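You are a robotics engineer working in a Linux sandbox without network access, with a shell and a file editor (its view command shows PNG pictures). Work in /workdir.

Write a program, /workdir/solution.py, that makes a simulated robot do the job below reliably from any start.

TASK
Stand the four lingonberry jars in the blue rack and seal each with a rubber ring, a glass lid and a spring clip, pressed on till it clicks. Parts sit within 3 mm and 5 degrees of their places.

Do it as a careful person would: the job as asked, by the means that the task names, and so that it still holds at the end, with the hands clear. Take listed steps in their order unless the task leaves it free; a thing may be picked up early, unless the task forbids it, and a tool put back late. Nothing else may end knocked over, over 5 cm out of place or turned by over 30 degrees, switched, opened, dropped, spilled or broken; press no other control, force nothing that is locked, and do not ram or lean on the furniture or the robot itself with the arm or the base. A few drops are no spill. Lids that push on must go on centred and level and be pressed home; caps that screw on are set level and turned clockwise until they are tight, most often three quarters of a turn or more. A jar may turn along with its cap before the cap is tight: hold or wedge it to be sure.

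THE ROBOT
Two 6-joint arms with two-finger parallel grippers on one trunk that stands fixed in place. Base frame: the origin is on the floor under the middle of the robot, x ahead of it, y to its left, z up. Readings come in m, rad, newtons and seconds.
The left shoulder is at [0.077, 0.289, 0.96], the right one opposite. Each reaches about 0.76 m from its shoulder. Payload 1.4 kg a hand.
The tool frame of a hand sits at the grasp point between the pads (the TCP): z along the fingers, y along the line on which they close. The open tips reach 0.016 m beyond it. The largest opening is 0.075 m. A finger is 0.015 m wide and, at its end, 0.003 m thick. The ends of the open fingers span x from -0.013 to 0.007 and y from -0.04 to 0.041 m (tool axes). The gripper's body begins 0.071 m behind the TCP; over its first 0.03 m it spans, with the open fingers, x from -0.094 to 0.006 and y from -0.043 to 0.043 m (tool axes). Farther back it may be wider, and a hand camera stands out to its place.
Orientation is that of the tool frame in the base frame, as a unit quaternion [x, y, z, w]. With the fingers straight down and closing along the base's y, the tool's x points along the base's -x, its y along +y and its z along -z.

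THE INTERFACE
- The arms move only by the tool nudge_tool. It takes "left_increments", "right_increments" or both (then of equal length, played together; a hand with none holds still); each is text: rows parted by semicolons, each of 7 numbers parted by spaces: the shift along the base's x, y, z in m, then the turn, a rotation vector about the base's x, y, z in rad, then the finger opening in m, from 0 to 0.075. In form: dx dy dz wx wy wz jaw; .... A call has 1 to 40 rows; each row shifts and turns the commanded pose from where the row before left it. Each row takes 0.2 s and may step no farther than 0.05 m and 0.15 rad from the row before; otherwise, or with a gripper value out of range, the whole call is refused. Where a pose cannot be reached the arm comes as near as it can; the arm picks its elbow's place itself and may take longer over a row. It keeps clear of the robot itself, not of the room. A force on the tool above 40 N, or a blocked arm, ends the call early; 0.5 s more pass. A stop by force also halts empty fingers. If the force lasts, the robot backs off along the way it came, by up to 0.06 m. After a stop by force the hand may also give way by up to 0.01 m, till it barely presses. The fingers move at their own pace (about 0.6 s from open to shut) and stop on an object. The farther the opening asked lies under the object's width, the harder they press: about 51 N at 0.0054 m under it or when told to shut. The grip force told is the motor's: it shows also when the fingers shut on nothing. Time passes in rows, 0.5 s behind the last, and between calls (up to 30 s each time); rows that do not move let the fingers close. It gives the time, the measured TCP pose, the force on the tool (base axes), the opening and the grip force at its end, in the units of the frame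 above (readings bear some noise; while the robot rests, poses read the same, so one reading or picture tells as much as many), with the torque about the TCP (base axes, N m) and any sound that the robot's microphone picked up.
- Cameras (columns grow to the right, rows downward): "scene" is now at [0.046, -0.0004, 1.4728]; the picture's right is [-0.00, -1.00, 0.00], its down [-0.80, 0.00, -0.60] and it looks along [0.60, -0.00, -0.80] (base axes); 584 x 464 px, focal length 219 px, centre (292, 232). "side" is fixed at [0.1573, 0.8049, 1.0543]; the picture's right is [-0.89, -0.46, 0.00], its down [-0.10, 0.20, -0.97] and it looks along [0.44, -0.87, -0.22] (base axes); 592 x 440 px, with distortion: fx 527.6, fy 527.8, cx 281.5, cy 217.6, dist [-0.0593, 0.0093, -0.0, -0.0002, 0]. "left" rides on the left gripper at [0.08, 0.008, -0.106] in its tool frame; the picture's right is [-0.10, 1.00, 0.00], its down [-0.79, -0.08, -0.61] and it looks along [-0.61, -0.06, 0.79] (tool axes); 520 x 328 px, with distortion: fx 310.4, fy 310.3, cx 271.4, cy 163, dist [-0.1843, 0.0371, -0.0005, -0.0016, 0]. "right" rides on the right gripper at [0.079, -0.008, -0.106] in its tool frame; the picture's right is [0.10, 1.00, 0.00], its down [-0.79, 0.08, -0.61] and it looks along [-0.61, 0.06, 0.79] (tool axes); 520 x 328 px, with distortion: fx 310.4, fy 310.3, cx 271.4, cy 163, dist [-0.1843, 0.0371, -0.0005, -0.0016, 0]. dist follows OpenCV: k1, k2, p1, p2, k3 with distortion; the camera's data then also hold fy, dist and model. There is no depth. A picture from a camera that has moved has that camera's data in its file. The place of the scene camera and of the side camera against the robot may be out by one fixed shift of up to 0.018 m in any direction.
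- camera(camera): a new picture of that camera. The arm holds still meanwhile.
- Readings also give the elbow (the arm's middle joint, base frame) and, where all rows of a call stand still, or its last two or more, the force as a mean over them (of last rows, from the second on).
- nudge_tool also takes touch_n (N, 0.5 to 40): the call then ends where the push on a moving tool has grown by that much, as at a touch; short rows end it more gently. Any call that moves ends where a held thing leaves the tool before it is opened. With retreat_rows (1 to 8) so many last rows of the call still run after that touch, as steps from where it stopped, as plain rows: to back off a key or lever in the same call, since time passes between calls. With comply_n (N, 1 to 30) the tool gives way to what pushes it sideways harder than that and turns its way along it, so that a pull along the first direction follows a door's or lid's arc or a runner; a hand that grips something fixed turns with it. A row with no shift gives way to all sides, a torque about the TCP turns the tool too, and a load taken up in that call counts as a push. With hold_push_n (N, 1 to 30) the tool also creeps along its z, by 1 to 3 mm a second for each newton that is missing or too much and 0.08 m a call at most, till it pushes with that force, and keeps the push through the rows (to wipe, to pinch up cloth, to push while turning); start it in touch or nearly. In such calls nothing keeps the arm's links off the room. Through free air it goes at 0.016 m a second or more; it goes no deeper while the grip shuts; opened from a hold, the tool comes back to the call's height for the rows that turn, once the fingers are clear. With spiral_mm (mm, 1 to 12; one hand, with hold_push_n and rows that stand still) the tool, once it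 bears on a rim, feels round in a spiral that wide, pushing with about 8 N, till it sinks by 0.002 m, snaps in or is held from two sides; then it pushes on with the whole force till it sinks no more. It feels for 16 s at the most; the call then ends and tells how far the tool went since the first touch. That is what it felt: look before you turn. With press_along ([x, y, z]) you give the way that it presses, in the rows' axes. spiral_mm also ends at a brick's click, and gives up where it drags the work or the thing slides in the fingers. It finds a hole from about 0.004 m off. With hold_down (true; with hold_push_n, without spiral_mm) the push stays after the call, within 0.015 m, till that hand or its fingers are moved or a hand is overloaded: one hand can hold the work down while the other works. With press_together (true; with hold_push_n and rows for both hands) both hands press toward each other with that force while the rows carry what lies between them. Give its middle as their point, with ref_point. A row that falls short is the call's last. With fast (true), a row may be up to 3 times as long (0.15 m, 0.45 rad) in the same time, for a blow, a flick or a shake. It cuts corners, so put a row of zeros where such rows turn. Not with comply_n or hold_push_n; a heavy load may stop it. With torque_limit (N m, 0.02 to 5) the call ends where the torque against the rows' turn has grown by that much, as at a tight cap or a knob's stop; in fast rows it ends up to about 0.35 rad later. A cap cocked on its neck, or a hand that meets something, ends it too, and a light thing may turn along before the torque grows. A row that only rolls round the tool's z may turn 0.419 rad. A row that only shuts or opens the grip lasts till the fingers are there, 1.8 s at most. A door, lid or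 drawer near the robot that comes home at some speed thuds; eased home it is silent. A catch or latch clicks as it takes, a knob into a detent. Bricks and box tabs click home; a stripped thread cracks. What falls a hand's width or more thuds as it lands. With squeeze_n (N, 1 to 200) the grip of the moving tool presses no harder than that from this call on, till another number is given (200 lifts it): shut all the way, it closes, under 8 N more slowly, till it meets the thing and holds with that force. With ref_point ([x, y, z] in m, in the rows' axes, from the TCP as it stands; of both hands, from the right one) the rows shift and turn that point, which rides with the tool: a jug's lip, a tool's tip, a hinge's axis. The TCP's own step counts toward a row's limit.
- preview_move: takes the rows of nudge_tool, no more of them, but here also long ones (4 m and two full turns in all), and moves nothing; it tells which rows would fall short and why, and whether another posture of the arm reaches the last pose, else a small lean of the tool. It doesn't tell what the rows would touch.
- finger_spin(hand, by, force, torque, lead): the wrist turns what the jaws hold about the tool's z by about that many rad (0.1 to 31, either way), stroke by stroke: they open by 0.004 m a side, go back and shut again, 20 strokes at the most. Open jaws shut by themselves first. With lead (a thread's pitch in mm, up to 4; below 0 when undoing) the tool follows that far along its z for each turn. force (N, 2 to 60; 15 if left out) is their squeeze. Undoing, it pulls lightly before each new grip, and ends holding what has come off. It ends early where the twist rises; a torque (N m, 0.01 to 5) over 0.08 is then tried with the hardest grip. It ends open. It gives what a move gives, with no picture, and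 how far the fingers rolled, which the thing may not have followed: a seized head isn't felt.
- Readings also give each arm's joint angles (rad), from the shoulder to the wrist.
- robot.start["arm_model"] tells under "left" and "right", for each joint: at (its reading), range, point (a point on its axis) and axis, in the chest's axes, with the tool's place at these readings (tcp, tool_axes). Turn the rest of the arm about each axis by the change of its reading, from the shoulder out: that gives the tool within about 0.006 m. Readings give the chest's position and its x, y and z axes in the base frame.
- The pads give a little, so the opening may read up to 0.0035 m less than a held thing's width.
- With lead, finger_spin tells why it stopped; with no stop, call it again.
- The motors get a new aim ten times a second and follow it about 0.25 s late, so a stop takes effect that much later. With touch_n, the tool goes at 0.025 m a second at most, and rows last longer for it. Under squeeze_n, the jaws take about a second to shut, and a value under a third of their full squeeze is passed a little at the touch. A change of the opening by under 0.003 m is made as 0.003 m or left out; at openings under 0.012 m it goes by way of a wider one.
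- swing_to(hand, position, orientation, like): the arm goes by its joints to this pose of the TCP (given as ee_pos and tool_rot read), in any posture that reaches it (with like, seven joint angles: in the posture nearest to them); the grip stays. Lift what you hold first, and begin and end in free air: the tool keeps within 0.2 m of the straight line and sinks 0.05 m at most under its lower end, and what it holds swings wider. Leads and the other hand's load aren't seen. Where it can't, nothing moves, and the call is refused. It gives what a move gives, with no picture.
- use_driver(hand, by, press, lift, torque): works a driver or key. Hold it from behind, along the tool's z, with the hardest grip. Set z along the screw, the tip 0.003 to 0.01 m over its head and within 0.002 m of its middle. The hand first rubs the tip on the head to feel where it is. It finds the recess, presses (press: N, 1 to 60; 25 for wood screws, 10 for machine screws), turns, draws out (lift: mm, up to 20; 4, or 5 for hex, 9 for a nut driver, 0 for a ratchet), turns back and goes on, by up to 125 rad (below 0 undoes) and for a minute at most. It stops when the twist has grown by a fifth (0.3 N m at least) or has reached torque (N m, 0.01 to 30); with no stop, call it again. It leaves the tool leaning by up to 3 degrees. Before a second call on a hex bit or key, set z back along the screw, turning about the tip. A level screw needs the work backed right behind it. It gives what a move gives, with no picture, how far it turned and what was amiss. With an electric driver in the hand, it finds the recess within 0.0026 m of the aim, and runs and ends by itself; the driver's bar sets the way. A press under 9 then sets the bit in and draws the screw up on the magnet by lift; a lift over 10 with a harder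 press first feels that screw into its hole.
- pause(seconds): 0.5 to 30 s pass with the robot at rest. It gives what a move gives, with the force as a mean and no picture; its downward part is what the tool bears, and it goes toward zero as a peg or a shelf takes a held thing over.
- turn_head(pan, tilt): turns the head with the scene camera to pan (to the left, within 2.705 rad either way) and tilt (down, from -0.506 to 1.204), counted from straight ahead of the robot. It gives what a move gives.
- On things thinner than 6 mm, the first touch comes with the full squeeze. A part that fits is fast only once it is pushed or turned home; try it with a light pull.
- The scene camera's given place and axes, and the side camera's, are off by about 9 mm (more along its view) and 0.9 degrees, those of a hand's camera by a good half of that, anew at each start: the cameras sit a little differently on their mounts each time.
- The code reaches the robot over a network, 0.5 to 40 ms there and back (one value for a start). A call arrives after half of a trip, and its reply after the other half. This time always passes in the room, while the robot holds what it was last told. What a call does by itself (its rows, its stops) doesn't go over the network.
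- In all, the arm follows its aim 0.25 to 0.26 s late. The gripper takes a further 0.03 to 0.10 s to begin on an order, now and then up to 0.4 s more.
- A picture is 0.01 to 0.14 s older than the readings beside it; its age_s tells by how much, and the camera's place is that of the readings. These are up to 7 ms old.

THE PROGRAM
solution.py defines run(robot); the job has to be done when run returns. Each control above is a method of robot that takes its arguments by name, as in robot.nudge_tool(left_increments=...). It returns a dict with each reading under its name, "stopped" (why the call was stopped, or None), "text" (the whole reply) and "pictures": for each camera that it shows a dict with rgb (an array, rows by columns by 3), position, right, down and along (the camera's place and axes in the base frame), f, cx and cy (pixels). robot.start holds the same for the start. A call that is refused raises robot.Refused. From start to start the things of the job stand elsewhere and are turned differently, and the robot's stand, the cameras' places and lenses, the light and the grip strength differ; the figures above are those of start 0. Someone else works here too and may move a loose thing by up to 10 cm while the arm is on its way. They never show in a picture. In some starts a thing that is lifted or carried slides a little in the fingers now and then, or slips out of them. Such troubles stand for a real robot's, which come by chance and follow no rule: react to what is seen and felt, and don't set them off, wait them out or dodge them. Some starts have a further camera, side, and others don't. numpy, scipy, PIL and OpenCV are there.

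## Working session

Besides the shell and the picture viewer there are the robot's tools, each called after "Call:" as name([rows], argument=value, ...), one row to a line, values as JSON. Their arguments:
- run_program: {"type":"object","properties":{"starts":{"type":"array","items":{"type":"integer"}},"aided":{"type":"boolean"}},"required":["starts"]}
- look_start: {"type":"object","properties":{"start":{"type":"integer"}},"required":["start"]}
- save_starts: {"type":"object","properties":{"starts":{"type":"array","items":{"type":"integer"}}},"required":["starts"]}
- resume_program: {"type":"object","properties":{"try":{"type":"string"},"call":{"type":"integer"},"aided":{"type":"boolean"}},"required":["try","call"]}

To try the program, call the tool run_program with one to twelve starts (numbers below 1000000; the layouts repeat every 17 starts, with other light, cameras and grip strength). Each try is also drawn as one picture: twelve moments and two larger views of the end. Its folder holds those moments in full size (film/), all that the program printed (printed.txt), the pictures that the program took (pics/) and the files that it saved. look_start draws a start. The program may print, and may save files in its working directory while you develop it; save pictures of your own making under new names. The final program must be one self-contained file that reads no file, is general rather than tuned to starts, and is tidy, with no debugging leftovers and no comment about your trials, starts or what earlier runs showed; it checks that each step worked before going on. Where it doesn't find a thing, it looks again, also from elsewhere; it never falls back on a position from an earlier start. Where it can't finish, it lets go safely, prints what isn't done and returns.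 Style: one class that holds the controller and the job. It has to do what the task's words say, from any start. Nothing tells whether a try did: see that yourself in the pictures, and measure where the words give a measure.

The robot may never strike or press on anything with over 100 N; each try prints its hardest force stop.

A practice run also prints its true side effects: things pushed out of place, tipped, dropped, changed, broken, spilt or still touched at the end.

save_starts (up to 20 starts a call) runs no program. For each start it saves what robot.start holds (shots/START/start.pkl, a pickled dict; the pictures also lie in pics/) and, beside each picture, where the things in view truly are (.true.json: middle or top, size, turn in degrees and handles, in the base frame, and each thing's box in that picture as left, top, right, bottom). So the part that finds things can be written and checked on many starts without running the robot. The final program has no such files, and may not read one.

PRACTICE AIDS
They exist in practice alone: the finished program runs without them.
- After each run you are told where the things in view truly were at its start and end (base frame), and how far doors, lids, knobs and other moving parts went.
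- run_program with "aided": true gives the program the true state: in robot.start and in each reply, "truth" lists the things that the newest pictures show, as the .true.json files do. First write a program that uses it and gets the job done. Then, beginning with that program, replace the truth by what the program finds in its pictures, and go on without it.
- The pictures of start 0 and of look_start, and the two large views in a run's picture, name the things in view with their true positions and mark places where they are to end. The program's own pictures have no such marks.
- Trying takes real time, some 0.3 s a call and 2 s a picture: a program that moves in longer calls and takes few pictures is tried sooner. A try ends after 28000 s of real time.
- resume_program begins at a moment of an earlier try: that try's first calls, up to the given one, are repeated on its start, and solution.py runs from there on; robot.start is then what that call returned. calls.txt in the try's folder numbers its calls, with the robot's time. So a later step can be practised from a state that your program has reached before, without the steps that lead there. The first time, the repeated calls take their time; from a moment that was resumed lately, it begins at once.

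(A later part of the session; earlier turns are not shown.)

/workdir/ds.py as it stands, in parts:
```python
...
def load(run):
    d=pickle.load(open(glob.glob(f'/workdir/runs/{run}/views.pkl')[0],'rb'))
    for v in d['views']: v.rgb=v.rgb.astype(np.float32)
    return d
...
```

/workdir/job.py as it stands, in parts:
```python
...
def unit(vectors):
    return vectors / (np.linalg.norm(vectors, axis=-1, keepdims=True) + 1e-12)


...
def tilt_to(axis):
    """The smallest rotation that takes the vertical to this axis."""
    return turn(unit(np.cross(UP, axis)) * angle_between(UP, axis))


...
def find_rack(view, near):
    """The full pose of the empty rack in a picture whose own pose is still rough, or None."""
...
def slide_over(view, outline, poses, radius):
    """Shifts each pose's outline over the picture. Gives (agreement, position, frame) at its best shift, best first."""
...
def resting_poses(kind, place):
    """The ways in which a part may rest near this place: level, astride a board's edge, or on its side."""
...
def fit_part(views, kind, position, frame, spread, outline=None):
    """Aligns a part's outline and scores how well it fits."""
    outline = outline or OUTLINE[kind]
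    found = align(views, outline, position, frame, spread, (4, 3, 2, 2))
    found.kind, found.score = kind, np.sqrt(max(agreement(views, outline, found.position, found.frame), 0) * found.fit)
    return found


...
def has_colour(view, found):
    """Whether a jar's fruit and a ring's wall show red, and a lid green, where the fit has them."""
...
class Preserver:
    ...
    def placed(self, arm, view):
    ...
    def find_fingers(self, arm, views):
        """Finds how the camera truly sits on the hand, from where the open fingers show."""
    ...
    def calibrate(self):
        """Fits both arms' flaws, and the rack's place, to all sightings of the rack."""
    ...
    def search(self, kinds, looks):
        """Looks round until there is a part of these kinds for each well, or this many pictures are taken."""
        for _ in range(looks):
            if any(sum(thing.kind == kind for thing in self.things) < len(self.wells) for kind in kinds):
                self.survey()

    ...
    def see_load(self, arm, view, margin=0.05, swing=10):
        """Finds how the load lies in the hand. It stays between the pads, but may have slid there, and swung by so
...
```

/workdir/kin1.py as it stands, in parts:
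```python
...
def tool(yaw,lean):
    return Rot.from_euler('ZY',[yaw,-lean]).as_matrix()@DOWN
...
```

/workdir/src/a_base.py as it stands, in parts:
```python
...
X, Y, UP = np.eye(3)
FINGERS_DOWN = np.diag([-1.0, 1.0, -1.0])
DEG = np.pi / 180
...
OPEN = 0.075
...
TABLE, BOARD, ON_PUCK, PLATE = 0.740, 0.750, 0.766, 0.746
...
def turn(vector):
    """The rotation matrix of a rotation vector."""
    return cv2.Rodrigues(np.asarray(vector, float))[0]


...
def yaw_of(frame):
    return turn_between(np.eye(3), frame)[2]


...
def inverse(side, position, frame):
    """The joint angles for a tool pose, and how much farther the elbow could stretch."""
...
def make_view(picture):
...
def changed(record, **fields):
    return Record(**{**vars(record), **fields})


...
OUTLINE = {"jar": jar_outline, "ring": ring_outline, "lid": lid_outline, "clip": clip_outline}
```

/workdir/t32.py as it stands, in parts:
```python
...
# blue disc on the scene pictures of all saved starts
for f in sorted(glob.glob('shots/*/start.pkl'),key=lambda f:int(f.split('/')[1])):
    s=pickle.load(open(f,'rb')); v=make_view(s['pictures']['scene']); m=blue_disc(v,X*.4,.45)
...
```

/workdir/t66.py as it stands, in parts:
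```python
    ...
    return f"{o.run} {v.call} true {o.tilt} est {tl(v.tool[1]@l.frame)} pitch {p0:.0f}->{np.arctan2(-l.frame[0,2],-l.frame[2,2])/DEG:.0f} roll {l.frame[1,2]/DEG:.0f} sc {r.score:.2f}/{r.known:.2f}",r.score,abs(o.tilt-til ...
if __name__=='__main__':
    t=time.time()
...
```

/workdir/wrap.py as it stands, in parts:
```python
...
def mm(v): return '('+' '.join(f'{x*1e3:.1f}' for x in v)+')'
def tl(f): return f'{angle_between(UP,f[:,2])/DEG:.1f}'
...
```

View /workdir/v/a.png

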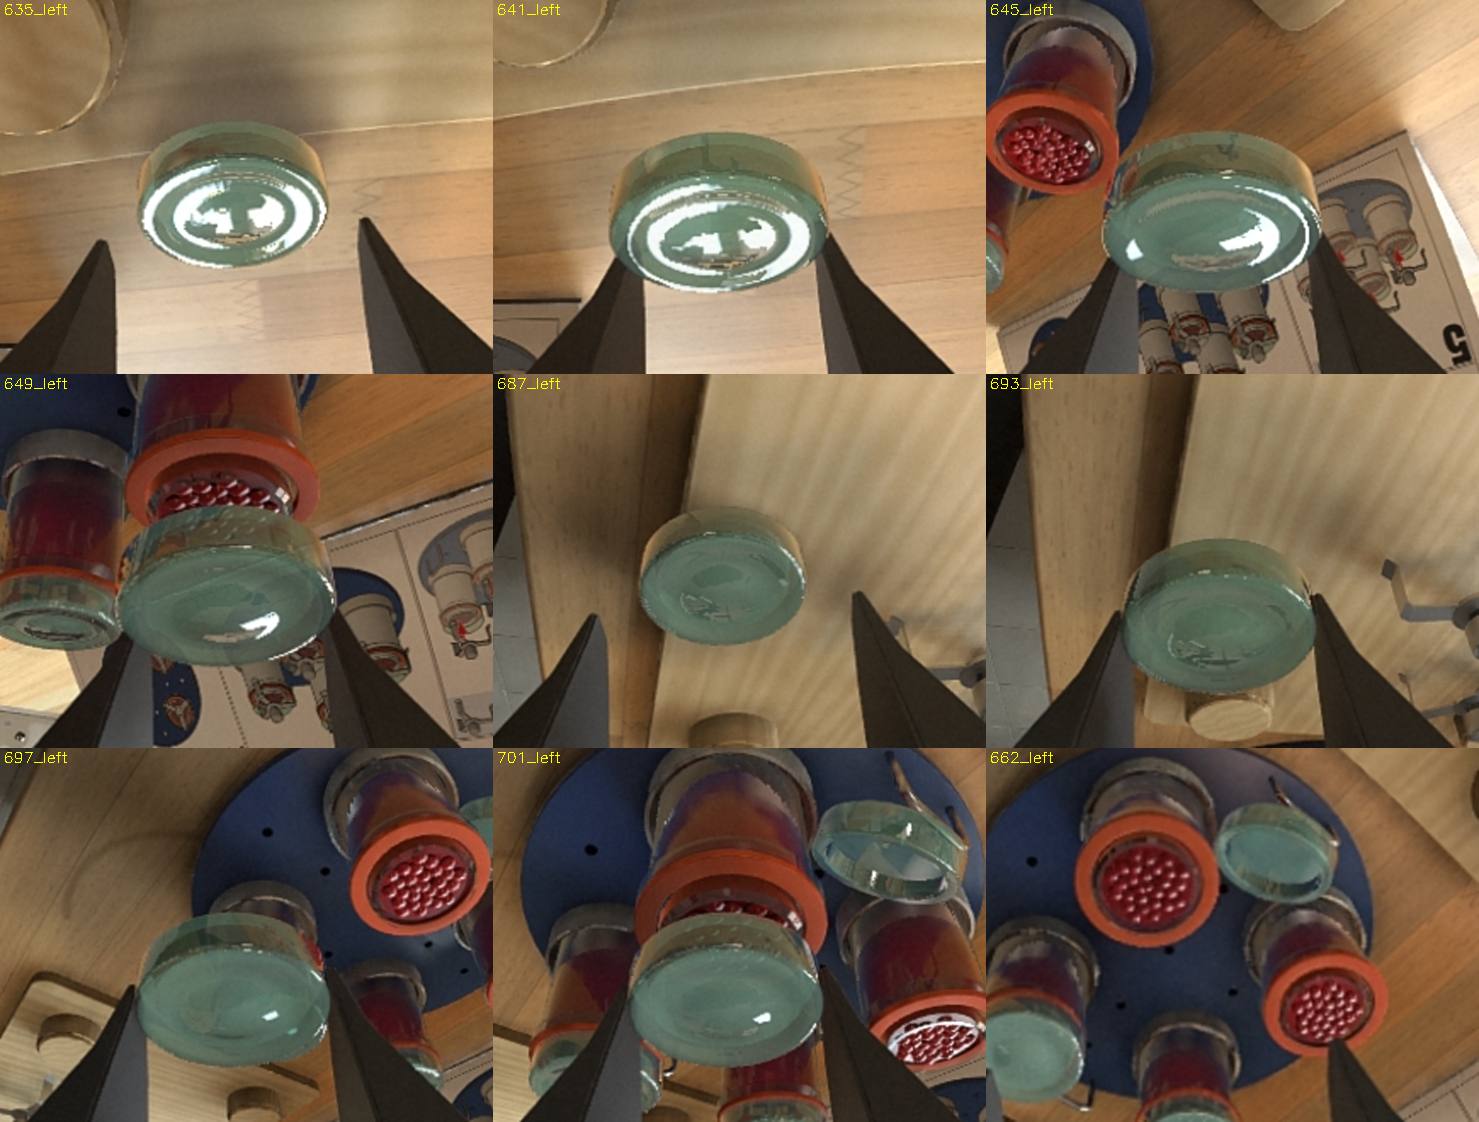

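```bash
cd /workdir && cat src/b_vis.py
```

```text
# ---------------------------------------------------------------- finding things

def blue_disc(view, near, within):
    """The middle of the blue patch that best matches the rack's plate, or None. Cameras differ in how blue it shows."""
    tones, options = blueness(cv2.GaussianBlur(view.rgb, (0, 0), 1)), []
    for least in (0.2, 0.1, 0.0, -0.1):
        blue = ((tones > least) & (view.hidden == 0)).astype(np.uint8)
        blue = cv2.morphologyEx(blue, cv2.MORPH_OPEN, np.ones((3, 3)))
        for pixels in blobs(cv2.morphologyEx(blue, cv2.MORPH_CLOSE, np.ones((5, 5))), 400):
            rim = on_level(view, cv2.convexHull(pixels.astype(np.int32))[:, 0], PLATE)[:, :2].astype(np.float32)
            middle, radius = cv2.minEnclosingCircle(rim / MM)
            middle = np.r_[np.array(middle) * MM, PLATE]
            mismatch = abs(radius * MM / PLATE_RADIUS - 1) + abs(cv2.contourArea(rim) / (np.pi * PLATE_RADIUS ** 2) - 1)
            if apart(middle, near) < within and mismatch < 0.7 and np.median(tones[pixels[:, 1], pixels[:, 0]]) > 0.15:
                options.append((mismatch + apart(middle, near), middle))
    return min(options, key=lambda option: option[0])[1] if options else None


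def find_rack(view, near):
    """The full pose of the empty rack in a picture whose own pose is still rough, or None."""
    middle = blue_disc(view, near, 0.15)
    if middle is None:
        return None
    plate = align([view], plate_outline, middle, np.eye(3), [0.02] * 3 + [0.05, 0.05, 0.001], (20, 12, 8, 5))
    rims = np.vstack([well + circle(24, (RIM_INNER + RIM_OUTER) / 2, RIM_HEIGHT) for well in well_places()])
    blurred = blueness(cv2.GaussianBlur(view.rgb, (0, 0), 2))
    frames = [plate.frame @ turn(UP * yaw) for yaw in np.arange(-45, 45, 3) * DEG]
    frame = min(frames, key=lambda frame: sample(blurred, project(view, plate.position + rims @ frame.T)).mean())
    found = align([view], lambda eye: rack_outline(eye, blueness), plate.position, frame, [0.02] * 3 + [0.1] * 3,
                  (10, 7, 5, 3, 2, 2))
    return found if found.fit > 0.55 and found.seen > 150 else None


def edge_field(view):
    """For each pixel, the direction of its edge as a doubled angle, scaled from 0 (no edge) to 1 (a clear one)."""
    if not hasattr(view, "field"):
        levels = np.log(view.rgb + 15)
        grey = levels.mean(2, keepdims=True)
        bands = np.dstack([cv2.GaussianBlur(grey, (0, 0), 0.8), 2 * cv2.GaussianBlur(levels - grey, (0, 0), 1.1)])
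        across, down = cv2.Sobel(bands, -1, 1, 0), cv2.Sobel(bands, -1, 0, 1)
        power = (across ** 2 + down ** 2).sum(2)
        field = np.dstack([(across ** 2 - down ** 2).sum(2), 2 * (across * down).sum(2)])
        view.field = field / (power + 3 * np.median(power[view.hidden == 0]) + 1e-4)[..., None]
    return view.field * (view.hidden == 0)[..., None]


def template(view, outline, position, frame):
    """A body's outline in a picture: its pixels, and what the edge field should be there."""
    curves = outline((view.origin - position) @ frame)
    points, tangents = np.vstack([curve[0] for curve in curves]), np.vstack([curve[1] for curve in curves])
    pixels = project(view, position + points @ frame.T)
    along = unit(project(view, position + (points + 1e-4 * unit(tangents)) @ frame.T) - pixels)
    return pixels, np.stack([along[:, 1] ** 2 - along[:, 0] ** 2, -2 * along[:, 0] * along[:, 1]], 1)


def agreement(views, outline, position, frame):
    """How well the pictures' edges run along a body's outline: about 0 by chance, 1 at best."""
    total, count = 0.0, 0.0
    for view in views:
        pixels, wanted = template(view, outline, position, frame)
        seen = in_sight(view, pixels)
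        total += (sample(edge_field(view), pixels) * wanted)[seen].sum()
        count += seen.sum() + 0.3 * (~seen).sum()
    return total / count


def slide_over(view, outline, poses, radius):
    """Shifts each pose's outline over the picture. Gives (agreement, position, frame) at its best shift, best first."""
    pad = 200
    field = cv2.copyMakeBorder(cv2.GaussianBlur(edge_field(view), (0, 0), 1), pad, pad, pad, pad, cv2.BORDER_CONSTANT)
    found = []
    for position, frame in poses:
        middle = position + frame[:, 2] * 0.02
        reach = int(min(radius * view.focal[0] / np.linalg.norm(middle - view.origin), 80)) + 1
        pixels, wanted = template(view, outline, position, frame)
        scores = np.zeros((2 * reach + 1, 2 * reach + 1), np.float32)
        for (column, row), weights in zip(pixels.round().astype(int) + pad - reach, wanted.astype(np.float32)):
            patch = field[max(row, 0):row + len(scores), max(column, 0):column + len(scores)]
            if patch.shape[:2] == scores.shape:
                scores += patch @ weights
        shift = np.array(np.unravel_index(scores.argmax(), scores.shape))[::-1] - reach
        moved = on_level(view, project(view, middle) + shift, middle[2]) - middle
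        found.append((scores.max() / len(pixels), position + moved, frame))
    return sorted(found, key=lambda option: -option[0])


def resting_poses(kind, place):
    """The ways in which a part may rest near this place: level, astride a board's edge, or on its side."""
    place = flat(place)
    if kind == "ring":
        return ([(place + UP * height, np.eye(3)) for height in (ON_PUCK, BOARD, TABLE)]
                + [(place + UP * ON_PUCK, turn(axis * tilt * DEG)) for tilt in (14, 30) for axis in circle(tilt // 2)])
    lean, ways = {"jar": (14 * DEG, 16), "lid": (17 * DEG, 8), "clip": (12 * DEG, 6)}[kind]
    stances = [(place + UP * height, np.eye(3)) for height in (BOARD, TABLE)]
    stances += [(place + UP * (TABLE + 0.007), turn(axis * lean)) for axis in circle(ways)]
    if kind == "clip":
        return [(position, frame @ turn(UP * yaw)) for position, frame in stances for yaw in CLIP_YAWS]
    if kind == "jar":
        stances = [(place + UP * position[2] - flat(frame[:, 2]) * 0.06, frame) for position, frame in stances]
        stances += [(place + UP * (height + 0.027) - flat(axis) * 0.036, tilt_to(unit(axis + UP * 0.04)))
                    for axis in circle(72) for height in (TABLE, BOARD)]
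    return stances


def seated_poses(kind, seat):
    """The ways in which a part may lie on a jar."""
    if kind == "clip":
        return [(seat + UP * rise, turn(UP * yaw)) for rise in (0, 0.008) for yaw in CLIP_YAWS]
    return [(seat, np.eye(3))] + [(seat + UP * 0.005, turn(axis * tilt * DEG))
                                  for tilt in (12, 26) for axis in circle(tilt // 2)]


def tilt_of(frame):
    return angle_between(UP, frame[:, 2])


def is_level(frame):
    return tilt_of(frame) < 6 * DEG


def levelled(frame):
    return tilt_to(frame[:, 2]).T @ frame


def top_of(thing):
    return thing.position + thing.frame[:, 2] * PARTS[thing.kind].top


def middle_of(thing):
    return thing.position + thing.frame @ BODY[thing.kind].mean(0) if is_lying(thing) else top_of(thing)


def is_lying(thing):
    return thing.kind == "jar" and thing.frame[2, 2] < 0.5


def is_on_peg(thing):
    return thing.kind == "ring" and bool(abs(thing.position[2] - ON_PUCK) < 0.008)


def is_stuck(thing):
    """Whether a ring sits on its peg so that no finger gets inside it."""
    return is_on_peg(thing) and (tilt_of(thing.frame) < HANG - 10 * DEG or thing.missed)


def peg_of(ring):
    return flat(ring.position) - flat(ring.frame[:, 2]) * HANG_SHIFT / np.sin(HANG) + UP * ON_PUCK


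def hanging(peg, low):
    """The pose of a ring that hangs aslant on this peg, with its low side in this direction."""
    return peg + low * HANG_SHIFT, turn(np.cross(UP, low) * HANG)


def points_of(thing):
    return thing.position + BODY[thing.kind] @ thing.frame.T


def fit_part(views, kind, position, frame, spread, outline=None):
    """Aligns a part's outline and scores how well it fits."""
    outline = outline or OUTLINE[kind]
    found = align(views, outline, position, frame, spread, (4, 3, 2, 2))
    found.kind, found.score = kind, np.sqrt(max(agreement(views, outline, found.position, found.frame), 0) * found.fit)
    return found


def squareness(view, jar):
    """How much redder a lying jar's outline is in the corners at its foot than in those at its neck."""
    aside = unit(np.cross(UP, (view.origin - jar.position) @ jar.frame)) * (FRUIT[0] + HEAP[0]) / 2
    corners = np.array([[sense * aside + UP * (height + rise) for sense in (-1, 1) for rise in (0, 0.002, 0.004)]
                        for height in (0.008, 0.06)])
    foot, neck = redness(sample(view.rgb, project(view, jar.position + corners @ jar.frame.T))).mean(1)
    return np.clip(foot - neck, -0.4, 0.4)


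def locate_jar(view, poses, radius):
    """The best fit of a jar. Its outline says little of its slope, so each stance is fitted nearly as it is."""
    ranked = slide_over(view, jar_outline, poses, radius)
    options = []
    for least, most, count in ((0, 6, 2), (6, 60, 4), (60, 180, 8)):
        stances = [option[1:] for option in ranked if least * DEG <= tilt_of(option[2]) < most * DEG][:count]
        options += [fit_part([view], "jar", *stance, [0.005, 0.005, 0.003, 0.01, 0.01, 0.03]) for stance in stances]
    return max(options, key=lambda jar: jar.score + (0.2 * squareness(view, jar) - 0.05 if is_lying(jar)
                                                     else 0.03 * is_level(jar.frame)))


def locate(view, kind, poses, radius, tries=5):
    """The best fit of a part among these poses, each shifted by up to `radius`. A level one is preferred."""
    if kind == "jar":
        return locate_jar(view, poses, radius)
    ranked = slide_over(view, OUTLINE[kind], poses, radius)
    level = [option for option in ranked[tries:] if is_level(option[2])]
    options = [fit_part([view], kind, position, frame, [0.005] * 3 + [0.1] * 3)
               for _, position, frame in ranked[:tries] + level[:1]]
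    return max(options, key=lambda found: found.score + 0.05 * is_level(found.frame)
               - 0.15 * (kind == "ring" and tilt_of(found.frame) > HANG + 5 * DEG))


def at_rest(views, found, heights):
    """Fits a level part again, knowing that it stands at one of these heights. Rounded edges make a part look a little
    smaller, and so lower, than it is."""
    seen_at = found.position[2] + (0.0035 if found.kind == "lid" else 0.0012)
    height = min(heights, key=lambda height: abs(height - seen_at))
    if not is_level(found.frame) or abs(height - seen_at) > 0.008:
        return found
    top, eye, rise = top_of(found), views[-1].origin, PARTS[found.kind].top
    position = eye + (top - eye) * (height + rise - eye[2]) / (top[2] - eye[2]) - UP * rise
    return fit_part(views, found.kind, position, levelled(found.frame), [0.005, 0.005, 0.0003, 0.003, 0.003, 0.1])


def has_colour(view, found):
    """Whether a jar's fruit and a ring's wall show red, and a lid green, where the fit has them."""
    def red(points, percentile):
        pixels = project(view, found.position + points @ found.frame.T)
        values = redness(sample(view.rgb, pixels))[in_sight(view, pixels)]
        return np.percentile(values, percentile) if len(values) > 8 else np.nan

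    on_jar = found.position[2] > PARTS["ring"].seat - 0.015
    if found.kind == "jar":
        return red(np.vstack([cylinder(0.012, 0.055, 0.066), circle(12, 0.012, 0.035)]), 85) > 0.42
    if found.kind == "ring":
        wall = red(circle(24, WALL, RING[2]), 30)
        return wall > 0.25 and (on_jar or wall > red(circle(24, 0.012, RING[2]), 50) + 0.2)
    most = 0.25 if on_jar else np.fmax(0.12, red(circle(24, 0.036), 50) - 0.08)
    return found.kind == "clip" or red(circle(24, 0.0255, LID[2]), 40) < most


def sureness(found):
    return found.score - PARTS[found.kind].sure


def is_credible(view, found):
    return sureness(found) > 0 and has_colour(view, found) and (found.kind != "clip" or tilt_of(found.frame) < 24 * DEG)


def from_above(view, height):
    """The picture as a map of the table at this height, in 2 mm cells: their places, colours, and which are seen."""
    places = np.dstack([*np.meshgrid(np.arange(0.15, 0.8, 0.002), np.arange(-0.7, 0.7, 0.002), indexing="ij")])
    places = np.dstack([places, np.full(places.shape[:2], height)])
    pixels = project(view, places)
    offsets = places - view.origin
    facing = (unit(offsets) @ view.axes[:, 2] > 0.6) & (unit(offsets)[..., 2] < -0.55)
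    return places, sample(view.rgb, pixels), in_sight(view, pixels) & facing


def well_shown(view):
    """Which places of the table a picture shows from above, near enough, and with room for a part round them."""
    offsets = SPOTS - view.origin
    whole = np.all([in_sight(view, project(view, SPOTS + shift)) for shift in circle(6, 0.03, 0.015)], 0)
    facing = (unit(offsets)[..., 2] < -0.6) & (unit(offsets) @ view.axes[:, 2] > 0.65)
    return whole & facing & (np.linalg.norm(offsets, axis=2) < 0.52)


def band_mean(values, seen, inner, outer):
    """The mean of a map's seen cells between two distances, in mm, from each cell."""
    distance = 2 * np.hypot(*np.mgrid[-25:26, -25:26])
    band = ((distance >= inner) & (distance <= outer)).astype(np.float32)
    weight = cv2.filter2D(seen.astype(np.float32), -1, band)
    return cv2.filter2D((values * seen).astype(np.float32), -1, band) / np.maximum(weight, 1)


def clip_likeness(colours, seen):
    """How well a map's edges form a clip's hub and three arms round each cell."""
    field = edge_field(Record(rgb=colours, hidden=(~seen).astype(np.uint8)))
    above = Record(origin=UP * 10, axes=np.array([Y, X, -UP]).T, focal=np.full(2, 5000.0), centre=np.full(2, 20.0),
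                   lens=np.zeros(5))
    best = np.zeros(seen.shape, np.float32)
    for yaw in CLIP_YAWS:
        pixels, wanted = template(above, clip_outline, np.zeros(3), turn(UP * yaw))
        top = (np.abs(np.linalg.norm(pixels - 20, axis=1) - 9.5) < 4.3)
        kernel = np.zeros((41, 41, 2), np.float32)
        np.add.at(kernel, tuple(pixels[top].round().astype(int).T[::-1]), wanted[top] / top.sum())
        best = np.maximum(best, sum(cv2.filter2D(field[..., i], -1, kernel[..., i]) for i in (0, 1)))
    return best


def suspects(view, kind):
    """The places on the table that look most like a part of this kind."""
    places, colours, seen = from_above(view, {"jar": 0.795, "ring": 0.765, "lid": 0.757, "clip": 0.772}[kind])
    if not seen.any():
        return []
    red = np.clip(redness(colours), -0.15, 1.1)
    if kind == "jar":
        likeness = band_mean(red, seen, 0, 15) - band_mean(red, seen, 38, 50) - 0.25
    elif kind == "ring":
        beside = np.maximum(band_mean(red, seen, 0, 17), band_mean(red, seen, 33, 39))
        likeness = band_mean(red, seen, 22, 28) - beside - 0.12
    elif kind == "lid":
        likeness = band_mean(red, seen, 32, 40) - band_mean(red, seen, 0, 26) - 0.02
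        likeness *= band_mean(blueness(colours), seen, 0, 26) < 0.35
    else:
        likeness = clip_likeness(colours, seen) - 0.2
    likeness = likeness * seen
    peaks = (likeness > 0) & (likeness == cv2.dilate(likeness, np.ones((35, 35))))
    return list(places[peaks][np.argsort(-likeness[peaks])])
```

```bash
cd /workdir && grep -n "def " src/d_find.py src/d_plan.py | cut -c1-120; sed -n '/def sight_again/,/^    def [a-z_]*(self.*$/p' src/d_find.py; sed -n '/def update/,/^$/p' src/d_find.py; sed -n '/def put_pose/,/^$/p;/def put_cost/,/^$/p;/def take_pose/,/^$/p' src/d_plan.py
```

```text
src/d_find.py:4:    def loose(self, kind):
src/d_find.py:7:    def forget(self, thing):
src/d_find.py:10:    def fitted(self):
src/d_find.py:13:    def all_fitted(self, kind):
src/d_find.py:16:    def on_rack(self, place):
src/d_find.py:19:    def notice(self, arm, view):
src/d_find.py:39:    def remember(self, found):
src/d_find.py:49:    def update(self, thing, found):
src/d_find.py:56:    def sight_again(self, arm, view, thing, radius):
src/d_find.py:66:    def expect(self, place, reach):
src/d_find.py:70:    def lose(self, thing):
src/d_find.py:76:    def survey(self):
src/d_find.py:88:    def look_for(self, arm, thing):
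src/d_find.py:96:    def search(self, kinds, looks):
src/d_find.py:102:    def look_again(self, kind):
src/d_find.py:112:    def seat(self, well, kind):
src/d_find.py:115:    def move_rack(self, position, frame):
src/d_find.py:122:    def sight_rack(self, arm, view):
src/d_find.py:129:    def sight_jar(self, arm, view, well):
src/d_find.py:137:    def whole_outline(self, eye):
src/d_find.py:146:    def sight_moved_rack(self, view):
src/d_find.py:158:    def find_rack_again(self):
src/d_plan.py:4:    def pose_cost(self, arm, position, frame, obstacles, opening):
src/d_plan.py:16:    def best_yaw(self, arm, place, pose_at, obstacles, opening, dislike=lambda yaw: 0):
src/d_plan.py:27:    def take_pose(self, thing, yaw, lean, side):
src/d_plan.py:34:    def take_options(self, arm, thing):
src/d_plan.py:39:        def dislike(yaw, side):
src/d_plan.py:51:    def beneath(self, thing):
src/d_plan.py:54:    def in_the_way(self, kind, well):
src/d_plan.py:57:    def put_options(self, arm, kind, well):
src/d_plan.py:64:    def best_move(self, arm, thing, well, takes, puts):
src/d_plan.py:71:    def next_move(self, kind, wells):
src/d_plan.py:88:    def lying_grasp(self, arm, jar):
src/d_plan.py:106:    def free_place(self, arm):
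src/d_plan.py:123:    def pinch_pose(self, arms, place, tips, along, obstacles):
src/d_plan.py:135:    def put_pose(self, arm, seat, yaw):
src/d_plan.py:140:    def put_cost(self, arm, seat, obstacles):
    def sight_again(self, arm, view, thing, radius):
        """Fits a loose part near where it is known to be. Tells whether it is there."""
        view = self.toward(arm, view, thing.position)
        poses = [(thing.position, thing.frame)] + resting_poses(thing.kind, middle_of(thing))
        found = locate(view, thing.kind, poses, radius)
        if is_credible(view, found):
            heights = (TABLE, BOARD, ON_PUCK) if thing.kind == "ring" else (TABLE, BOARD)
            self.update(thing, at_rest([view], found, heights))
        return is_credible(view, found)

    def expect(self, place, reach):
    def update(self, thing, found):
        thing.position, thing.frame, thing.score = found.position, found.frame, found.score
        if thing.kind == "ring":
            self.pegs = [peg for peg in self.pegs if apart(peg, thing.position) > 0.04]
            if is_on_peg(thing):
                self.pegs.append(peg_of(thing))

    def take_pose(self, thing, yaw, lean, side):
        """The grasp on a part. A ring that is stuck on its peg is taken as it will hang once it has been loosened."""
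        position, frame = thing.position, thing.frame
        if is_stuck(thing):
            position, frame = hanging(peg_of(thing), -side * across(yaw))
        return grasp_pose(PARTS[thing.kind].tips, position, frame[:, 2], yaw, lean, side)

    def put_pose(self, arm, seat, yaw):
        """The tool pose that holds the load level on this seat."""
        frame = turn(UP * yaw) @ FINGERS_DOWN @ tilt_to(-arm.load.frame[:, 2]).T
        return seat - frame @ arm.load.position, frame

    def put_cost(self, arm, seat, obstacles):
        """The least cost of holding the load level on this seat, and the yaw for it."""
        opening = PARTS[arm.load.thing.kind].approach
        return self.best_yaw(arm, seat, lambda yaw: self.put_pose(arm, seat, yaw), obstacles, opening)
```

```bash
cd /workdir && sed -n '/^def make_view/,/^$/p;/^def align/,/^def [a-z]/p;/^def lid_outline/,/^$/p;/^LID\|^BODY\|^OUTLINE/p' src/a_base.py | head -90; cat > t78.py <<'EOF'
import pickle,json,glob,os,sys
from wrap import *
d='runs/079_start1007/pics/'
st=pickle.load(open(sorted(glob.glob('shots/*/start.pkl'))[0],'rb'))
def pic(n):
    j=json.load(open(d+n+'.json')); j['rgb']=cv2.imread(d+n+'.png')[...,::-1]; return j
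class R: start=st; Refused=Exception
P=Preserver(R); arm=P.arms[0]; nominal=arm.mount
def view(n,opening=OPEN):
    v=make_view(pic(n)); f=v.axes@nominal[1].T; p=v.origin-f@nominal[0]
    v.joints=inverse(1,p,f)[0]; v.opening=opening; return v
F=sorted([os.path.basename(f)[:-4] for f in glob.glob(d+'*_left.png')])[1:]
arm.blank=make_view(pic(F[0]))
P.rack=Record(position=np.array([.392,-.046,PLATE]),frame=np.eye(3)); views=[]
for n in F[:4]:
    v=P.placed(arm,view(n)); views.append(v)
    if len(views)<=3: ok=P.find_fingers(arm,views)
    f=find_rack(P.placed(arm,v),P.rack.position)
    if f:
        if not P.rack_sightings: P.rack.frame=turn(UP*yaw_of(f.frame))
        P.rack_sightings.append((arm,v.joints,(f.position-v.origin)@v.axes,v.axes.T@f.frame)); P.calibrate()
print(ok,P.rack.position)
if __name__=='__main__':
  t=Record(kind='lid',position=np.array([.517,.169,.748]),frame=np.eye(3))
  for n in ('629_left','633_left','635_left'):
    v=P.placed(arm,view(n)); 
    for _,p,f in slide_over(v,OUTLINE['lid'],resting_poses('lid',t.position),0.02)[:5]:
        g=fit_part([v],'lid',p,f,[0.005]*3+[0.1]*3); print(n,'from',mm(p),tl(f),'->',mm(g.position),tl(g.frame),g.frame[:,2].round(2),round(g.score,2))
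    print('  tool',mm(v.tool[0]),v.tool[1][:,2].round(2))
  for n in ('641_left','645_left','649_left','693_left'):
    v=P.placed(arm,view(n,.053)); h=changed(v,origin=arm.mount[0],axes=arm.mount[1]); O=[]
    for x in np.arange(-.012,.03,.006):
      for z in np.arange(-.006,.03,.006):
        for pitch in (-10,5,20,35):
            O.append(fit_part([h],'lid',np.array([x,0,z]),turn(Y*pitch*DEG)@FINGERS_DOWN,[.004,.001,.004,.02,.1,.05]))
    g=max(O,key=lambda g:g.score); print(n,mm(g.position),'pitch',round(np.arctan2(-g.frame[0,2],-g.frame[2,2])/DEG,1),round(g.score,2),'world',mm(v.tool[0]+v.tool[1]@g.position),tl(v.tool[1]@g.frame))
EOF
python3 t78.py
```

```text
def make_view(picture):
    return Record(rgb=np.asarray(picture["rgb"], np.float32), origin=np.array(picture["position"], float),
                  axes=np.array([picture["right"], picture["down"], picture["along"]], float).T,
                  focal=np.array([picture["f"], picture.get("fy", picture["f"])]),
                  centre=np.array([picture["cx"], picture["cy"]], float),
                  lens=np.array(picture.get("dist", np.zeros(5)), float),
                  hidden=np.zeros(np.shape(picture["rgb"])[:2], np.uint8))

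def align(views, outline, position, frame, spread, reaches):
    """Moves a body from a guessed pose till its outline lies on the edges in the pictures. `spread` is how far it may
    be expected to shift and turn. Gives the pose, the count of outline points in sight, and the share that fit."""
    x = np.zeros(6)
    for reach in reaches:
        traces = [trace(view, outline, position + x[:3], turn(x[3:]) @ frame, reach) for view in views]

        def residual(x):
            moved = turn(x[3:]) @ frame
            return np.concatenate([((project(view, position + x[:3] + edges.points @ moved.T) - edges.pixels)
                                    * edges.normals).sum(1) for view, edges in zip(views, traces)])

        x = solve(residual, x, np.asarray(spread, float), max(reach / 4, 0.6))
    position, frame = position + x[:3], turn(x[3:]) @ frame
    traces = [trace(view, outline, position, frame, 2) for view in views]
    seen = sum(edges.seen for edges in traces)
    return Record(position=position, frame=frame, seen=seen, fit=sum(edges.hits for edges in traces) / max(seen, 1))


def blobs(mask, least):
BODY = {"jar": cylinder(0.029, 0, 0.073), "ring": cylinder(0.029, 0, 0.004), "lid": cylinder(0.028, 0, 0.013),
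LID = MM * np.array([27.8, 1.0, 11.3])
def lid_outline(eye):
    return [(*hoop(eye, LID[0], LID[2], 0.003), greenness, 0.05),
            (*unless_behind(eye, drum(eye, LID[0], 0, LID[1]), (LID[0], 0.003, LID[2])), None, 0.05)]

OUTLINE = {"jar": jar_outline, "ring": ring_outline, "lid": lid_outline, "clip": clip_outline}
True [ 0.3844 -0.0468  0.746 ]
629_left from (518.2 170.8 747.0) 17.0 -> (520.2 171.0 743.4) 15.0 [ 0.26 -0.03  0.97] 0.75
629_left from (520.7 171.1 740.0) 0.0 -> (523.5 171.3 736.2) 3.1 [-0.04 -0.03  1.  ] 0.62
629_left from (517.5 171.6 747.0) 17.0 -> (521.9 171.1 741.6) 13.3 [ 0.22 -0.06  0.97] 0.72
629_left from (518.1 170.2 747.0) 17.0 -> (522.2 171.3 741.4) 13.4 [0.23 0.04 0.97] 0.72
629_left from (514.2 171.3 750.0) 0.0 -> (521.4 171.2 738.8) 1.1 [-0.02 -0.01  1.  ] 0.64
  tool (498.1 166.8 821.8) [ 0.09  0.05 -0.99]
633_left from (517.2 170.8 747.0) 17.0 -> (519.8 171.1 743.5) 14.3 [ 0.24 -0.04  0.97] 0.74
633_left from (520.2 170.4 740.0) 0.0 -> (521.5 171.1 737.9) 2.7 [-0.02 -0.04  1.  ] 0.6
633_left from (516.6 171.4 747.0) 17.0 -> (521.0 170.8 742.3) 14.3 [ 0.24 -0.07  0.97] 0.76
633_left from (517.2 170.7 747.0) 17.0 -> (521.8 171.0 740.9) 12.6 [ 0.22 -0.    0.98] 0.73
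633_left from (513.0 171.8 750.0) 0.0 -> (519.2 171.2 740.7) 0.8 [ 0.01 -0.01  1.  ] 0.59
  tool (516.6 169.9 815.3) [ 0.22 -0.   -0.98]
635_left from (517.1 169.9 747.0) 17.0 -> (519.6 169.8 744.0) 13.7 [ 0.24 -0.    0.97] 0.8
635_left from (519.8 170.1 740.0) 0.0 -> (522.7 170.4 737.2) 3.2 [-0.04 -0.04  1.  ] 0.58
635_left from (522.2 171.6 747.0) 17.0 -> (525.4 169.3 739.3) 14.1 [ 0.22 -0.1   0.97] 0.7
635_left from (519.9 166.3 747.0) 17.0 -> (520.1 169.7 744.0) 12.6 [0.22 0.01 0.98] 0.77
635_left from (512.2 170.5 750.0) 0.0 -> (516.3 170.4 744.2) 1.7 [ 0.03 -0.    1.  ] 0.6
  tool (529.3 168.2 775.5) [ 0.19  0.02 -0.98]
641_left (19.9 0.4 10.9) pitch 23.5 0.76 world (519.6 169.5 781.9) 13.3
645_left (20.7 -0.1 8.8) pitch 23.0 0.73 world (451.9 83.5 882.6) 4.0
649_left (21.4 0.1 7.2) pitch 23.6 0.68 world (429.3 9.1 843.5) 10.8
693_left (2.9 -0.3 20.4) pitch 12.8 0.77 world (258.0 249.9 797.0) 2.6
```

```bash
cd /workdir && cat > t79.py <<'EOF'
from t78 import *
ax=tilt_to(unit(np.array([.24,0,.97])))
for n in ('629_left','633_left','635_left'):
    v=P.placed(arm,view(n))
    for p0 in ([.53,.17,.736],[.534,.169,.7305]):
        _,p,f=slide_over(v,OUTLINE['lid'],[(np.array(p0),ax)],0.02)[0]
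        g=fit_part([v],'lid',p,f,[0.005]*3+[0.1]*3); print(n,'slide',round(_,2),'->',mm(g.position),tl(g.frame),round(g.score,2),has_colour(v,g))
for n in ('641_left','645_left','649_left'):
    v=P.placed(arm,view(n,.052))
    if n=='641_left': arm.load=Record(thing=Record(kind='lid'),position=np.array([.005,0,.016]),frame=turn(Y*25*DEG)@FINGERS_DOWN)
    P.reading=dict(st,left_gripper_width=.052)
    f=P.see_load(arm,v,*((0,10) if n=='641_left' else ())); l=arm.load
    print(n,mm(l.position),'pitch',round(np.arctan2(-l.frame[0,2],-l.frame[2,2])/DEG,1),'found',mm(f.position),round(f.score,2),round(f.known,2))
EOF
python3 t79.py; python3 - <<'EOF'
import glob,re,numpy as np
S={}
for f in glob.glob('/workdir/runs/07[0145]_*/out.txt')+glob.glob('/workdir/runs/06[6-9]_*/out.txt'):
    k=None;first=False
    for l in open(f):
        m=re.search(r'=== step \d+ (\w+)',l)
        if m: k=m[1]; first=True
        m=re.search(r' load \((.*?)\) d \((.*?)\) pitch (\S+) roll \S+ score (\S+)/(\S+) w (\S+)',l)
        if m: S.setdefault(k,[]).append((float(m[4]),float(m[6])*1e3,np.linalg.norm(np.array(m[2].split(),float)),float(m[1].split()[0]),f[14:28],l[:12]))
for k,v in S.items():
    a=np.array([x[:4] for x in v]); print(k,len(a))
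    for n,c in zip(('score','w','d','x'),a.T): print('  ',n,np.percentile(c,[0,1,5,50,95,99,100]).round(2))
print([x for x in S['lid'] if x[1]<54.2 or x[0]<.55][:30])
EOF
```

```text
True [ 0.3844 -0.0468  0.746 ]
629_left slide 0.76 -> (533.7 171.4 727.7) 9.9 0.85 True
629_left slide 0.74 -> (536.4 170.9 724.2) 8.3 0.86 True
633_left slide 0.78 -> (532.4 169.9 729.9) 9.6 0.73 True
633_left slide 0.76 -> (534.6 169.7 727.4) 9.4 0.79 True
635_left slide 0.75 -> (529.4 168.8 735.3) 11.1 0.72 True
635_left slide 0.73 -> (535.6 169.7 729.5) 12.2 0.7 True
641_left (19.9 -0.7 9.8) pitch 22.4 found (19.9 -0.7 9.8) 0.75 0.25
645_left (21.2 -0.1 7.8) pitch 23.7 found (21.2 -0.1 7.8) 0.77 0.71
649_left (21.2 -0.1 7.8) pitch 23.7 found (21.5 0.1 7.2) 0.68 0.68
clip 462
   score [0.56 0.59 0.62 0.71 0.78 0.8  0.82]
   w [13.9 13.9 14.  14.3 14.5 14.6 15.1]
   d [0.   0.13 0.22 0.78 3.16 5.22 8.1 ]
   x [-21.8  -19.37   1.92  11.35  23.8   29.7   30.  ]
jar 510
   score [0.45 0.49 0.58 0.69 0.8  0.83 0.84]
   w [55.9 56.3 56.8 57.2 57.5 57.8 58. ]
   d [ 0.    0.1   0.14  0.61 55.41 79.96 92.08]
   x [ 0.1   1.91  2.7  16.75 37.8  50.1  59.  ]
ring 432
   score [0.57 0.61 0.68 0.84 0.92 0.92 0.93]
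   w [5.4  5.53 5.9  6.4  6.8  6.8  7.  ]
   d [ 0.    0.1   0.14  1.    5.81  8.71 10.1 ]
   x [ 1.2   2.1   2.56  3.6   8.1  10.5  10.6 ]
lid 446
   score [0.35 0.43 0.59 0.77 0.87 0.89 0.92]
   w [54.6 54.7 54.9 55.1 55.4 55.5 55.5]
   d [0.1  0.19 0.3  1.24 4.88 7.18 9.18]
   x [ 1.    1.9   2.5   5.4  11.02 13.11 15.2 ]
[(0.51, 55.4, np.float64(4.534313619501853), 5.3, '075_start60000', '[470 755s]  '), (0.5, 55.4, np.float64(1.8138357147217055), 3.6, '075_start60000', '[478 766s]  '), (0.44, 55.1, np.float64(1.2569805089976536), 11.1, '075_start60000', '[533 857s]  '), (0.42, 55.1, np.float64(5.435071296680476), 11.1, '075_start60000', '[537 863s]  '), (0.53, 55.300000000000004, np.float64(0.9165151389911681), 12.1, '075_start99998', '[485 779s]  '), (0.52, 55.1, np.float64(3.5791060336346563), 11.5, '075_start99998', '[539 868s]  '), (0.39, 55.1, np.float64(1.5652475842498528), 11.5, '075_start99998', '[543 874s]  '), (0.4, 55.1, np.float64(0.5916079783099616), 11.5, '075_start99998', '[547 881s]  '), (0.48, 55.1, np.float64(0.7348469228349535), 13.8, '074_start315/o', '[547 847s]  '), (0.4, 55.1, np.float64(3.3481338085566414), 12.5, '074_start315/o', '[551 852s]  '), (0.48, 55.1, np.float64(0.7615773105863908), 9.1, '069_start111/o', '[569 879s]  '), (0.46, 55.1, np.float64(1.7748239349298849), 9.1, '069_start111/o', '[573 885s]  '), (0.35, 55.1, np.float64(2.3937418407171647), 9.1, '069_start111/o', '[578 894s]  '), (0.54, 54.9, np.float64(2.4041630560342613), 8.7, '069_start112/o', '[581 884s]  ')]
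```

```bash
cd /workdir && cat t66.py | head -40; sed -n '/def notice/,/def update/p' src/d_find.py; sed -n '/def look_for/,/def seat/p' src/d_find.py; grep -n "widths" src/*.py | cut -c1-140
```

```text
from ds import *
from multiprocessing import Pool
D=[o for o in pickle.load(open('held.pkl','rb')) if not o.lying and o.view.tag=='held']
def f(o):
    v=o.view; v.rgb=v.rgb.astype(np.float32); b=Preserver.__new__(Preserver); b.check=lambda *a:None
    arm=Record(load=changed(o.load),mount=v.mount); p0=np.arctan2(-o.load.frame[0,2],-o.load.frame[2,2])/DEG
    r=b.see_load(arm,v,0,42); l=arm.load
    return f"{o.run} {v.call} true {o.tilt} est {tl(v.tool[1]@l.frame)} pitch {p0:.0f}->{np.arctan2(-l.frame[0,2],-l.frame[2,2])/DEG:.0f} roll {l.frame[1,2]/DEG:.0f} sc {r.score:.2f}/{r.known:.2f}",r.score,abs(o.tilt-tilt_of(v.tool[1]@l.frame)/DEG)
if __name__=='__main__':
    t=time.time()
    with Pool(2) as p: R=p.map(f,D)
    print(len(R),time.time()-t,np.percentile([r[1] for r in R],[0,5,10,25,50,75]).round(2))
    for s,sc,e in R:
        if sc<.64 or e>4: print(s,'<<<' if e>4 else '')
    def notice(self, arm, view):
        """Adds the loose parts that a picture shows to those already known. On the rack, where much looks like a part,
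        only the kind that is being fitted is looked for."""
        view = self.masked(arm, view, self.fitted())
        self.unseen[well_shown(view)] *= 0.1
        for kind in ("ring", "lid", "jar", "clip"):
            if self.all_fitted(kind):
                continue
            for place in suspects(view, kind)[:8]:
                pixel = project(view, place)
                taken = [middle_of(thing) for thing in self.things if thing.kind != kind and sureness(thing) > 0.2]
                if (self.on_rack(place) and kind != self.stage) or any(
                        apart(on_level(view, pixel, middle[2]), middle) < 0.03 for middle in taken):
                    continue
                found = locate(view, kind, resting_poses(kind, place), 0.03 if kind == "jar" else 0.012, 4)
                if is_credible(view, found) and TABLE - 0.02 < found.position[2] < TABLE + 0.045:
                    if kind == "ring" and not self.on_rack(place):
                        found.position = on_level(view, project(view, found.position), ON_PUCK)
                    self.remember(found)

    def remember(self, found):
        """Of two sightings in one place, the surer one stands."""
        same = [thing for thing in self.things
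                if apart(middle_of(thing), middle_of(found)) < (0.045 if thing.kind == found.kind else 0.03)]
        if all(thing.well is None and sureness(found) > sureness(thing) for thing in same):
            for thing in same:
                self.forget(thing)
            self.things.append(changed(found, well=None, tried=[], missed=False, clicked=False))
            self.update(self.things[-1], found)

    def update(self, thing, found):
    def look_for(self, arm, thing):
        """Looks at a loose part from above, and tells whether it is there. If not, the table round it is searched."""
        view = self.look_at(arm, middle_of(thing), 0.25, 0, -10 * DEG)
        if view and self.sight_again(arm, view, thing, 0.025):
            return True
        self.lose(thing)
        return False

    def search(self, kinds, looks):
        """Looks round until there is a part of these kinds for each well, or this many pictures are taken."""
        for _ in range(looks):
            if any(sum(thing.kind == kind for thing in self.things) < len(self.wells) for kind in kinds):
                self.survey()

    def look_again(self, kind):
        """Checks the loose parts of a kind and whatever seems to stand in their way, and searches the whole table."""
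        places = [middle_of(thing) for thing in self.loose(kind)]
        for thing in list(self.things):
            if thing.well is None and any(apart(middle_of(thing), place) < 0.1 for place in places):
                thing.missed = True
                self.look_for(min(self.arms, key=lambda arm: apart(thing.position, shoulder(arm.side))), thing)
        self.expect(self.rack.position, 0.5)
        self.search([kind], 16)

    def seat(self, well, kind):
src/a_base.py:49:#   approach, widths, force: the hand's opening before the grip and in it, and the squeeze
src/a_base.py:53:                       widths=(0.049, 0.062), sides=(0,), rolls=(-14, -7, 0, 7, 14), force=25, sure=0.5, shown=0.38),
src/a_base.py:55:                        widths=(0.002, 0.011), sides=(-1, 1), rolls=(-14, 0, 14), force=200, sure=0.62, shown=0.7),
src/a_base.py:57:                       widths=(0.049, 0.059), sides=(0,), rolls=(0,), force=20, sure=0.62, shown=0.55),
src/a_base.py:59:                        widths=(0.01, 0.018), sides=(0,), rolls=(0,), force=15, sure=0.54, shown=0.46)}
src/c_arm.py:169:        narrowest, widest = PARTS[arm.load.thing.kind].widths
```

```bash
cd /workdir && python3 - <<'EOF'
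import glob,re,numpy as np
S={}
for f in glob.glob('/workdir/runs/07[0145]_*/out.txt')+glob.glob('/workdir/runs/06[3-9]_*/out.txt'):
    k=None
    for l in open(f):
        m=re.search(r'=== step \d+ (\w+)',l)
        if m: k=m[1]
        m=re.search(r'  seen \[(.*?)\] tilt (\S+) score (\S+) \(\[(.*?)\], (\S+)\)',l)
        if m:
            p=np.array(m[1].split(),float); t=float(m[2]); tr=np.array(m[4].split(','),float)
            if np.hypot(*(p-tr)[:2])<.05: S.setdefault((k,float(m[5])>6),[]).append((p[2]*1e3-29*np.sin(np.radians(t)),p[2]*1e3,t,float(m[5]),tr[2]*1e3,float(m[3]),f[14:28]))
for k,v in sorted(S.items()):
    a=np.array([x[:6] for x in v]); print(k,len(a),'lowest',np.percentile(a[:,0],[0,1,5,25,50,75,95,100]).round(1))
v=S['lid',True]
print([(round(x[1],1),x[2],x[3],x[4]) for x in v][:60])
print([x for x in S['lid',False] if abs(x[1]+6-x[4])>2.5 ][:20])
EOF
```

```text
('clip', False) 134 lowest [740.2 740.3 749.3 749.5 749.6 749.8 750.3 804.9]
('clip', True) 15 lowest [732.7 733.1 734.6 737.5 739.6 741.6 742.1 742.4]
('jar', False) 182 lowest [734.  738.8 739.1 740.  749.4 749.7 750.  750.4]
('jar', True) 42 lowest [727.5 728.  729.6 731.7 735.9 740.4 742.5 743.5]
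('lid', False) 152 lowest [738.8 738.9 739.2 748.9 749.1 749.7 750.  750. ]
('lid', True) 39 lowest [729.7 729.9 733.1 736.  736.4 737.8 743.9 750. ]
('ring', False) 327 lowest [746.7 760.3 764.8 765.  765.1 765.7 766.  768.3]
('ring', True) 241 lowest [740.7 742.8 744.6 746.1 747.7 750.5 760.1 765.1]
[(np.float64(750.7), 14.8, 16.0, np.float64(754.0)), (np.float64(744.2), 15.6, 16.0, np.float64(754.0)), (np.float64(744.5), 16.6, 13.0, np.float64(753.0)), (np.float64(743.6), 14.6, 15.0, np.float64(754.0)), (np.float64(742.7), 14.6, 14.0, np.float64(753.0)), (np.float64(742.2), 17.3, 17.0, np.float64(754.0)), (np.float64(744.1), 15.1, 17.0, np.float64(754.0)), (np.float64(745.2), 16.6, 17.0, np.float64(754.0)), (np.float64(740.4), 20.5, 20.0, np.float64(756.0)), (np.float64(744.7), 17.0, 13.0, np.float64(752.0)), (np.float64(742.6), 13.3, 14.0, np.float64(753.0)), (np.float64(742.0), 17.2, 21.0, np.float64(756.0)), (np.float64(746.8), 16.8, 17.0, np.float64(755.0)), (np.float64(748.0), 15.6, 17.0, np.float64(754.0)), (np.float64(744.3), 15.0, 16.0, np.float64(754.0)), (np.float64(748.0), 15.3, 16.0, np.float64(754.0)), (np.float64(748.4), 18.5, 18.0, np.float64(755.0)), (np.float64(744.5), 16.0, 18.0, np.float64(755.0)), (np.float64(749.2), 14.7, 16.0, np.float64(754.0)), (np.float64(744.0), 15.5, 16.0, np.float64(754.0)), (np.float64(749.8), 15.3, 16.0, np.float64(754.0)), (np.float64(745.1), 15.9, 16.0, np.float64(754.0)), (np.float64(744.0), 15.4, 18.0, np.float64(755.0)), (np.float64(736.8), 14.2, 14.0, np.float64(753.0)), (np.float64(745.4), 11.9, 16.0, np.float64(754.0)), (np.float64(744.4), 16.6, 16.0, np.float64(754.0)), (np.float64(745.2), 15.9, 16.0, np.float64(754.0)), (np.float64(743.3), 14.6, 14.0, np.float64(753.0)), (np.float64(743.6), 14.2, 14.0, np.float64(753.0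)), (np.float64(743.9), 14.0, 14.0, np.float64(753.0)), (np.float64(743.2), 14.1, 14.0, np.float64(753.0)), (np.float64(749.9), 0.1, 180.0, np.float64(754.0)), (np.float64(750.1), 0.1, 180.0, np.float64(754.0)), (np.float64(744.6), 17.9, 20.0, np.float64(756.0)), (np.float64(742.5), 17.6, 21.0, np.float64(756.0)), (np.float64(742.7), 15.4, 13.0, np.float64(752.0)), (np.float64(744.1), 18.4, 15.0, np.float64(754.0)), (np.float64(744.0), 14.2, 14.0, np.float64(753.0)), (np.float64(743.3), 14.3, 14.0, np.float64(753.0))]
[(np.float64(739.949385477389), np.float64(740.0), 0.1, 0.0, np.float64(756.0), 0.8, '063_start68/ou'), (np.float64(740.0), np.float64(740.0), 0.0, 0.0, np.float64(756.0), 0.8, '063_start23/ou'), (np.float64(740.0), np.float64(740.0), 0.0, 0.0, np.float64(756.0), 0.74, '063_start23/ou'), (np.float64(740.1), np.float64(740.1), 0.0, 0.0, np.float64(756.0), 0.72, '063_start75/ou'), (np.float64(740.1), np.float64(740.1), 0.0, 0.0, np.float64(756.0), 0.56, '063_start20/ou'), (np.float64(739.949385477389), np.float64(740.0), 0.1, 0.0, np.float64(756.0), 0.66, '063_start20/ou')]
```

```bash
cd /workdir && cat > t80.py <<'EOF'
import glob,re,sys,numpy as np
S={}
for f in sum((glob.glob(f'/workdir/runs/{p}_*/out.txt') for p in sys.argv[1:]),[]):
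    k=None
    for l in open(f):
        m=re.search(r'=== step \d+ (\w+)',l)
        if m: k=m[1]; first=True
        m=re.search(r'  seen \[(.*?)\] tilt (\S+)',l)
        if m: t=float(m[2])
        m=re.search(r' load \((.*?)\) d \((.*?)\) pitch (\S+)',l)
        if m and first and k=='lid': first=False; S.setdefault(t>6,[]).append([*map(float,m[2].split()),float(m[1].split()[0]),float(m[1].split()[2]),float(m[3])])
for k,v in S.items():
    a=np.array(v); print('tilted' if k else 'level',len(a))
    for n,c in zip('dx dy dz x z pitch'.split(),a.T): print('  ',n,np.percentile(c,[0,10,50,90,100]).round(1))
EOF
python3 t80.py 06[6-9] 07[0145]
```

```text
level 118
   dx [-3.2 -1.2  0.1  0.9  4.9]
   dy [-0.8 -0.4  0.   0.4  1.1]
   dz [-1.4  0.3  2.3  5.6  8.6]
   x [ 1.   3.1  4.9  7.4 13.6]
   z [17.2 18.1 19.5 22.4 24.8]
   pitch [-0.8  8.2 15.4 26.2 36.6]
tilted 27
   dx [-3.4 -1.3  0.2  2.6  3.6]
   dy [-0.6 -0.1  0.   0.5  0.8]
   dz [-4.6 -3.1 -0.8  1.6  3. ]
   x [ 2.2  4.3  7.6 11.8 13.8]
   z [12.2 13.1 17.2 19.8 21.4]
   pitch [ 3.3  9.4 30.8 44.9 45.6]
```

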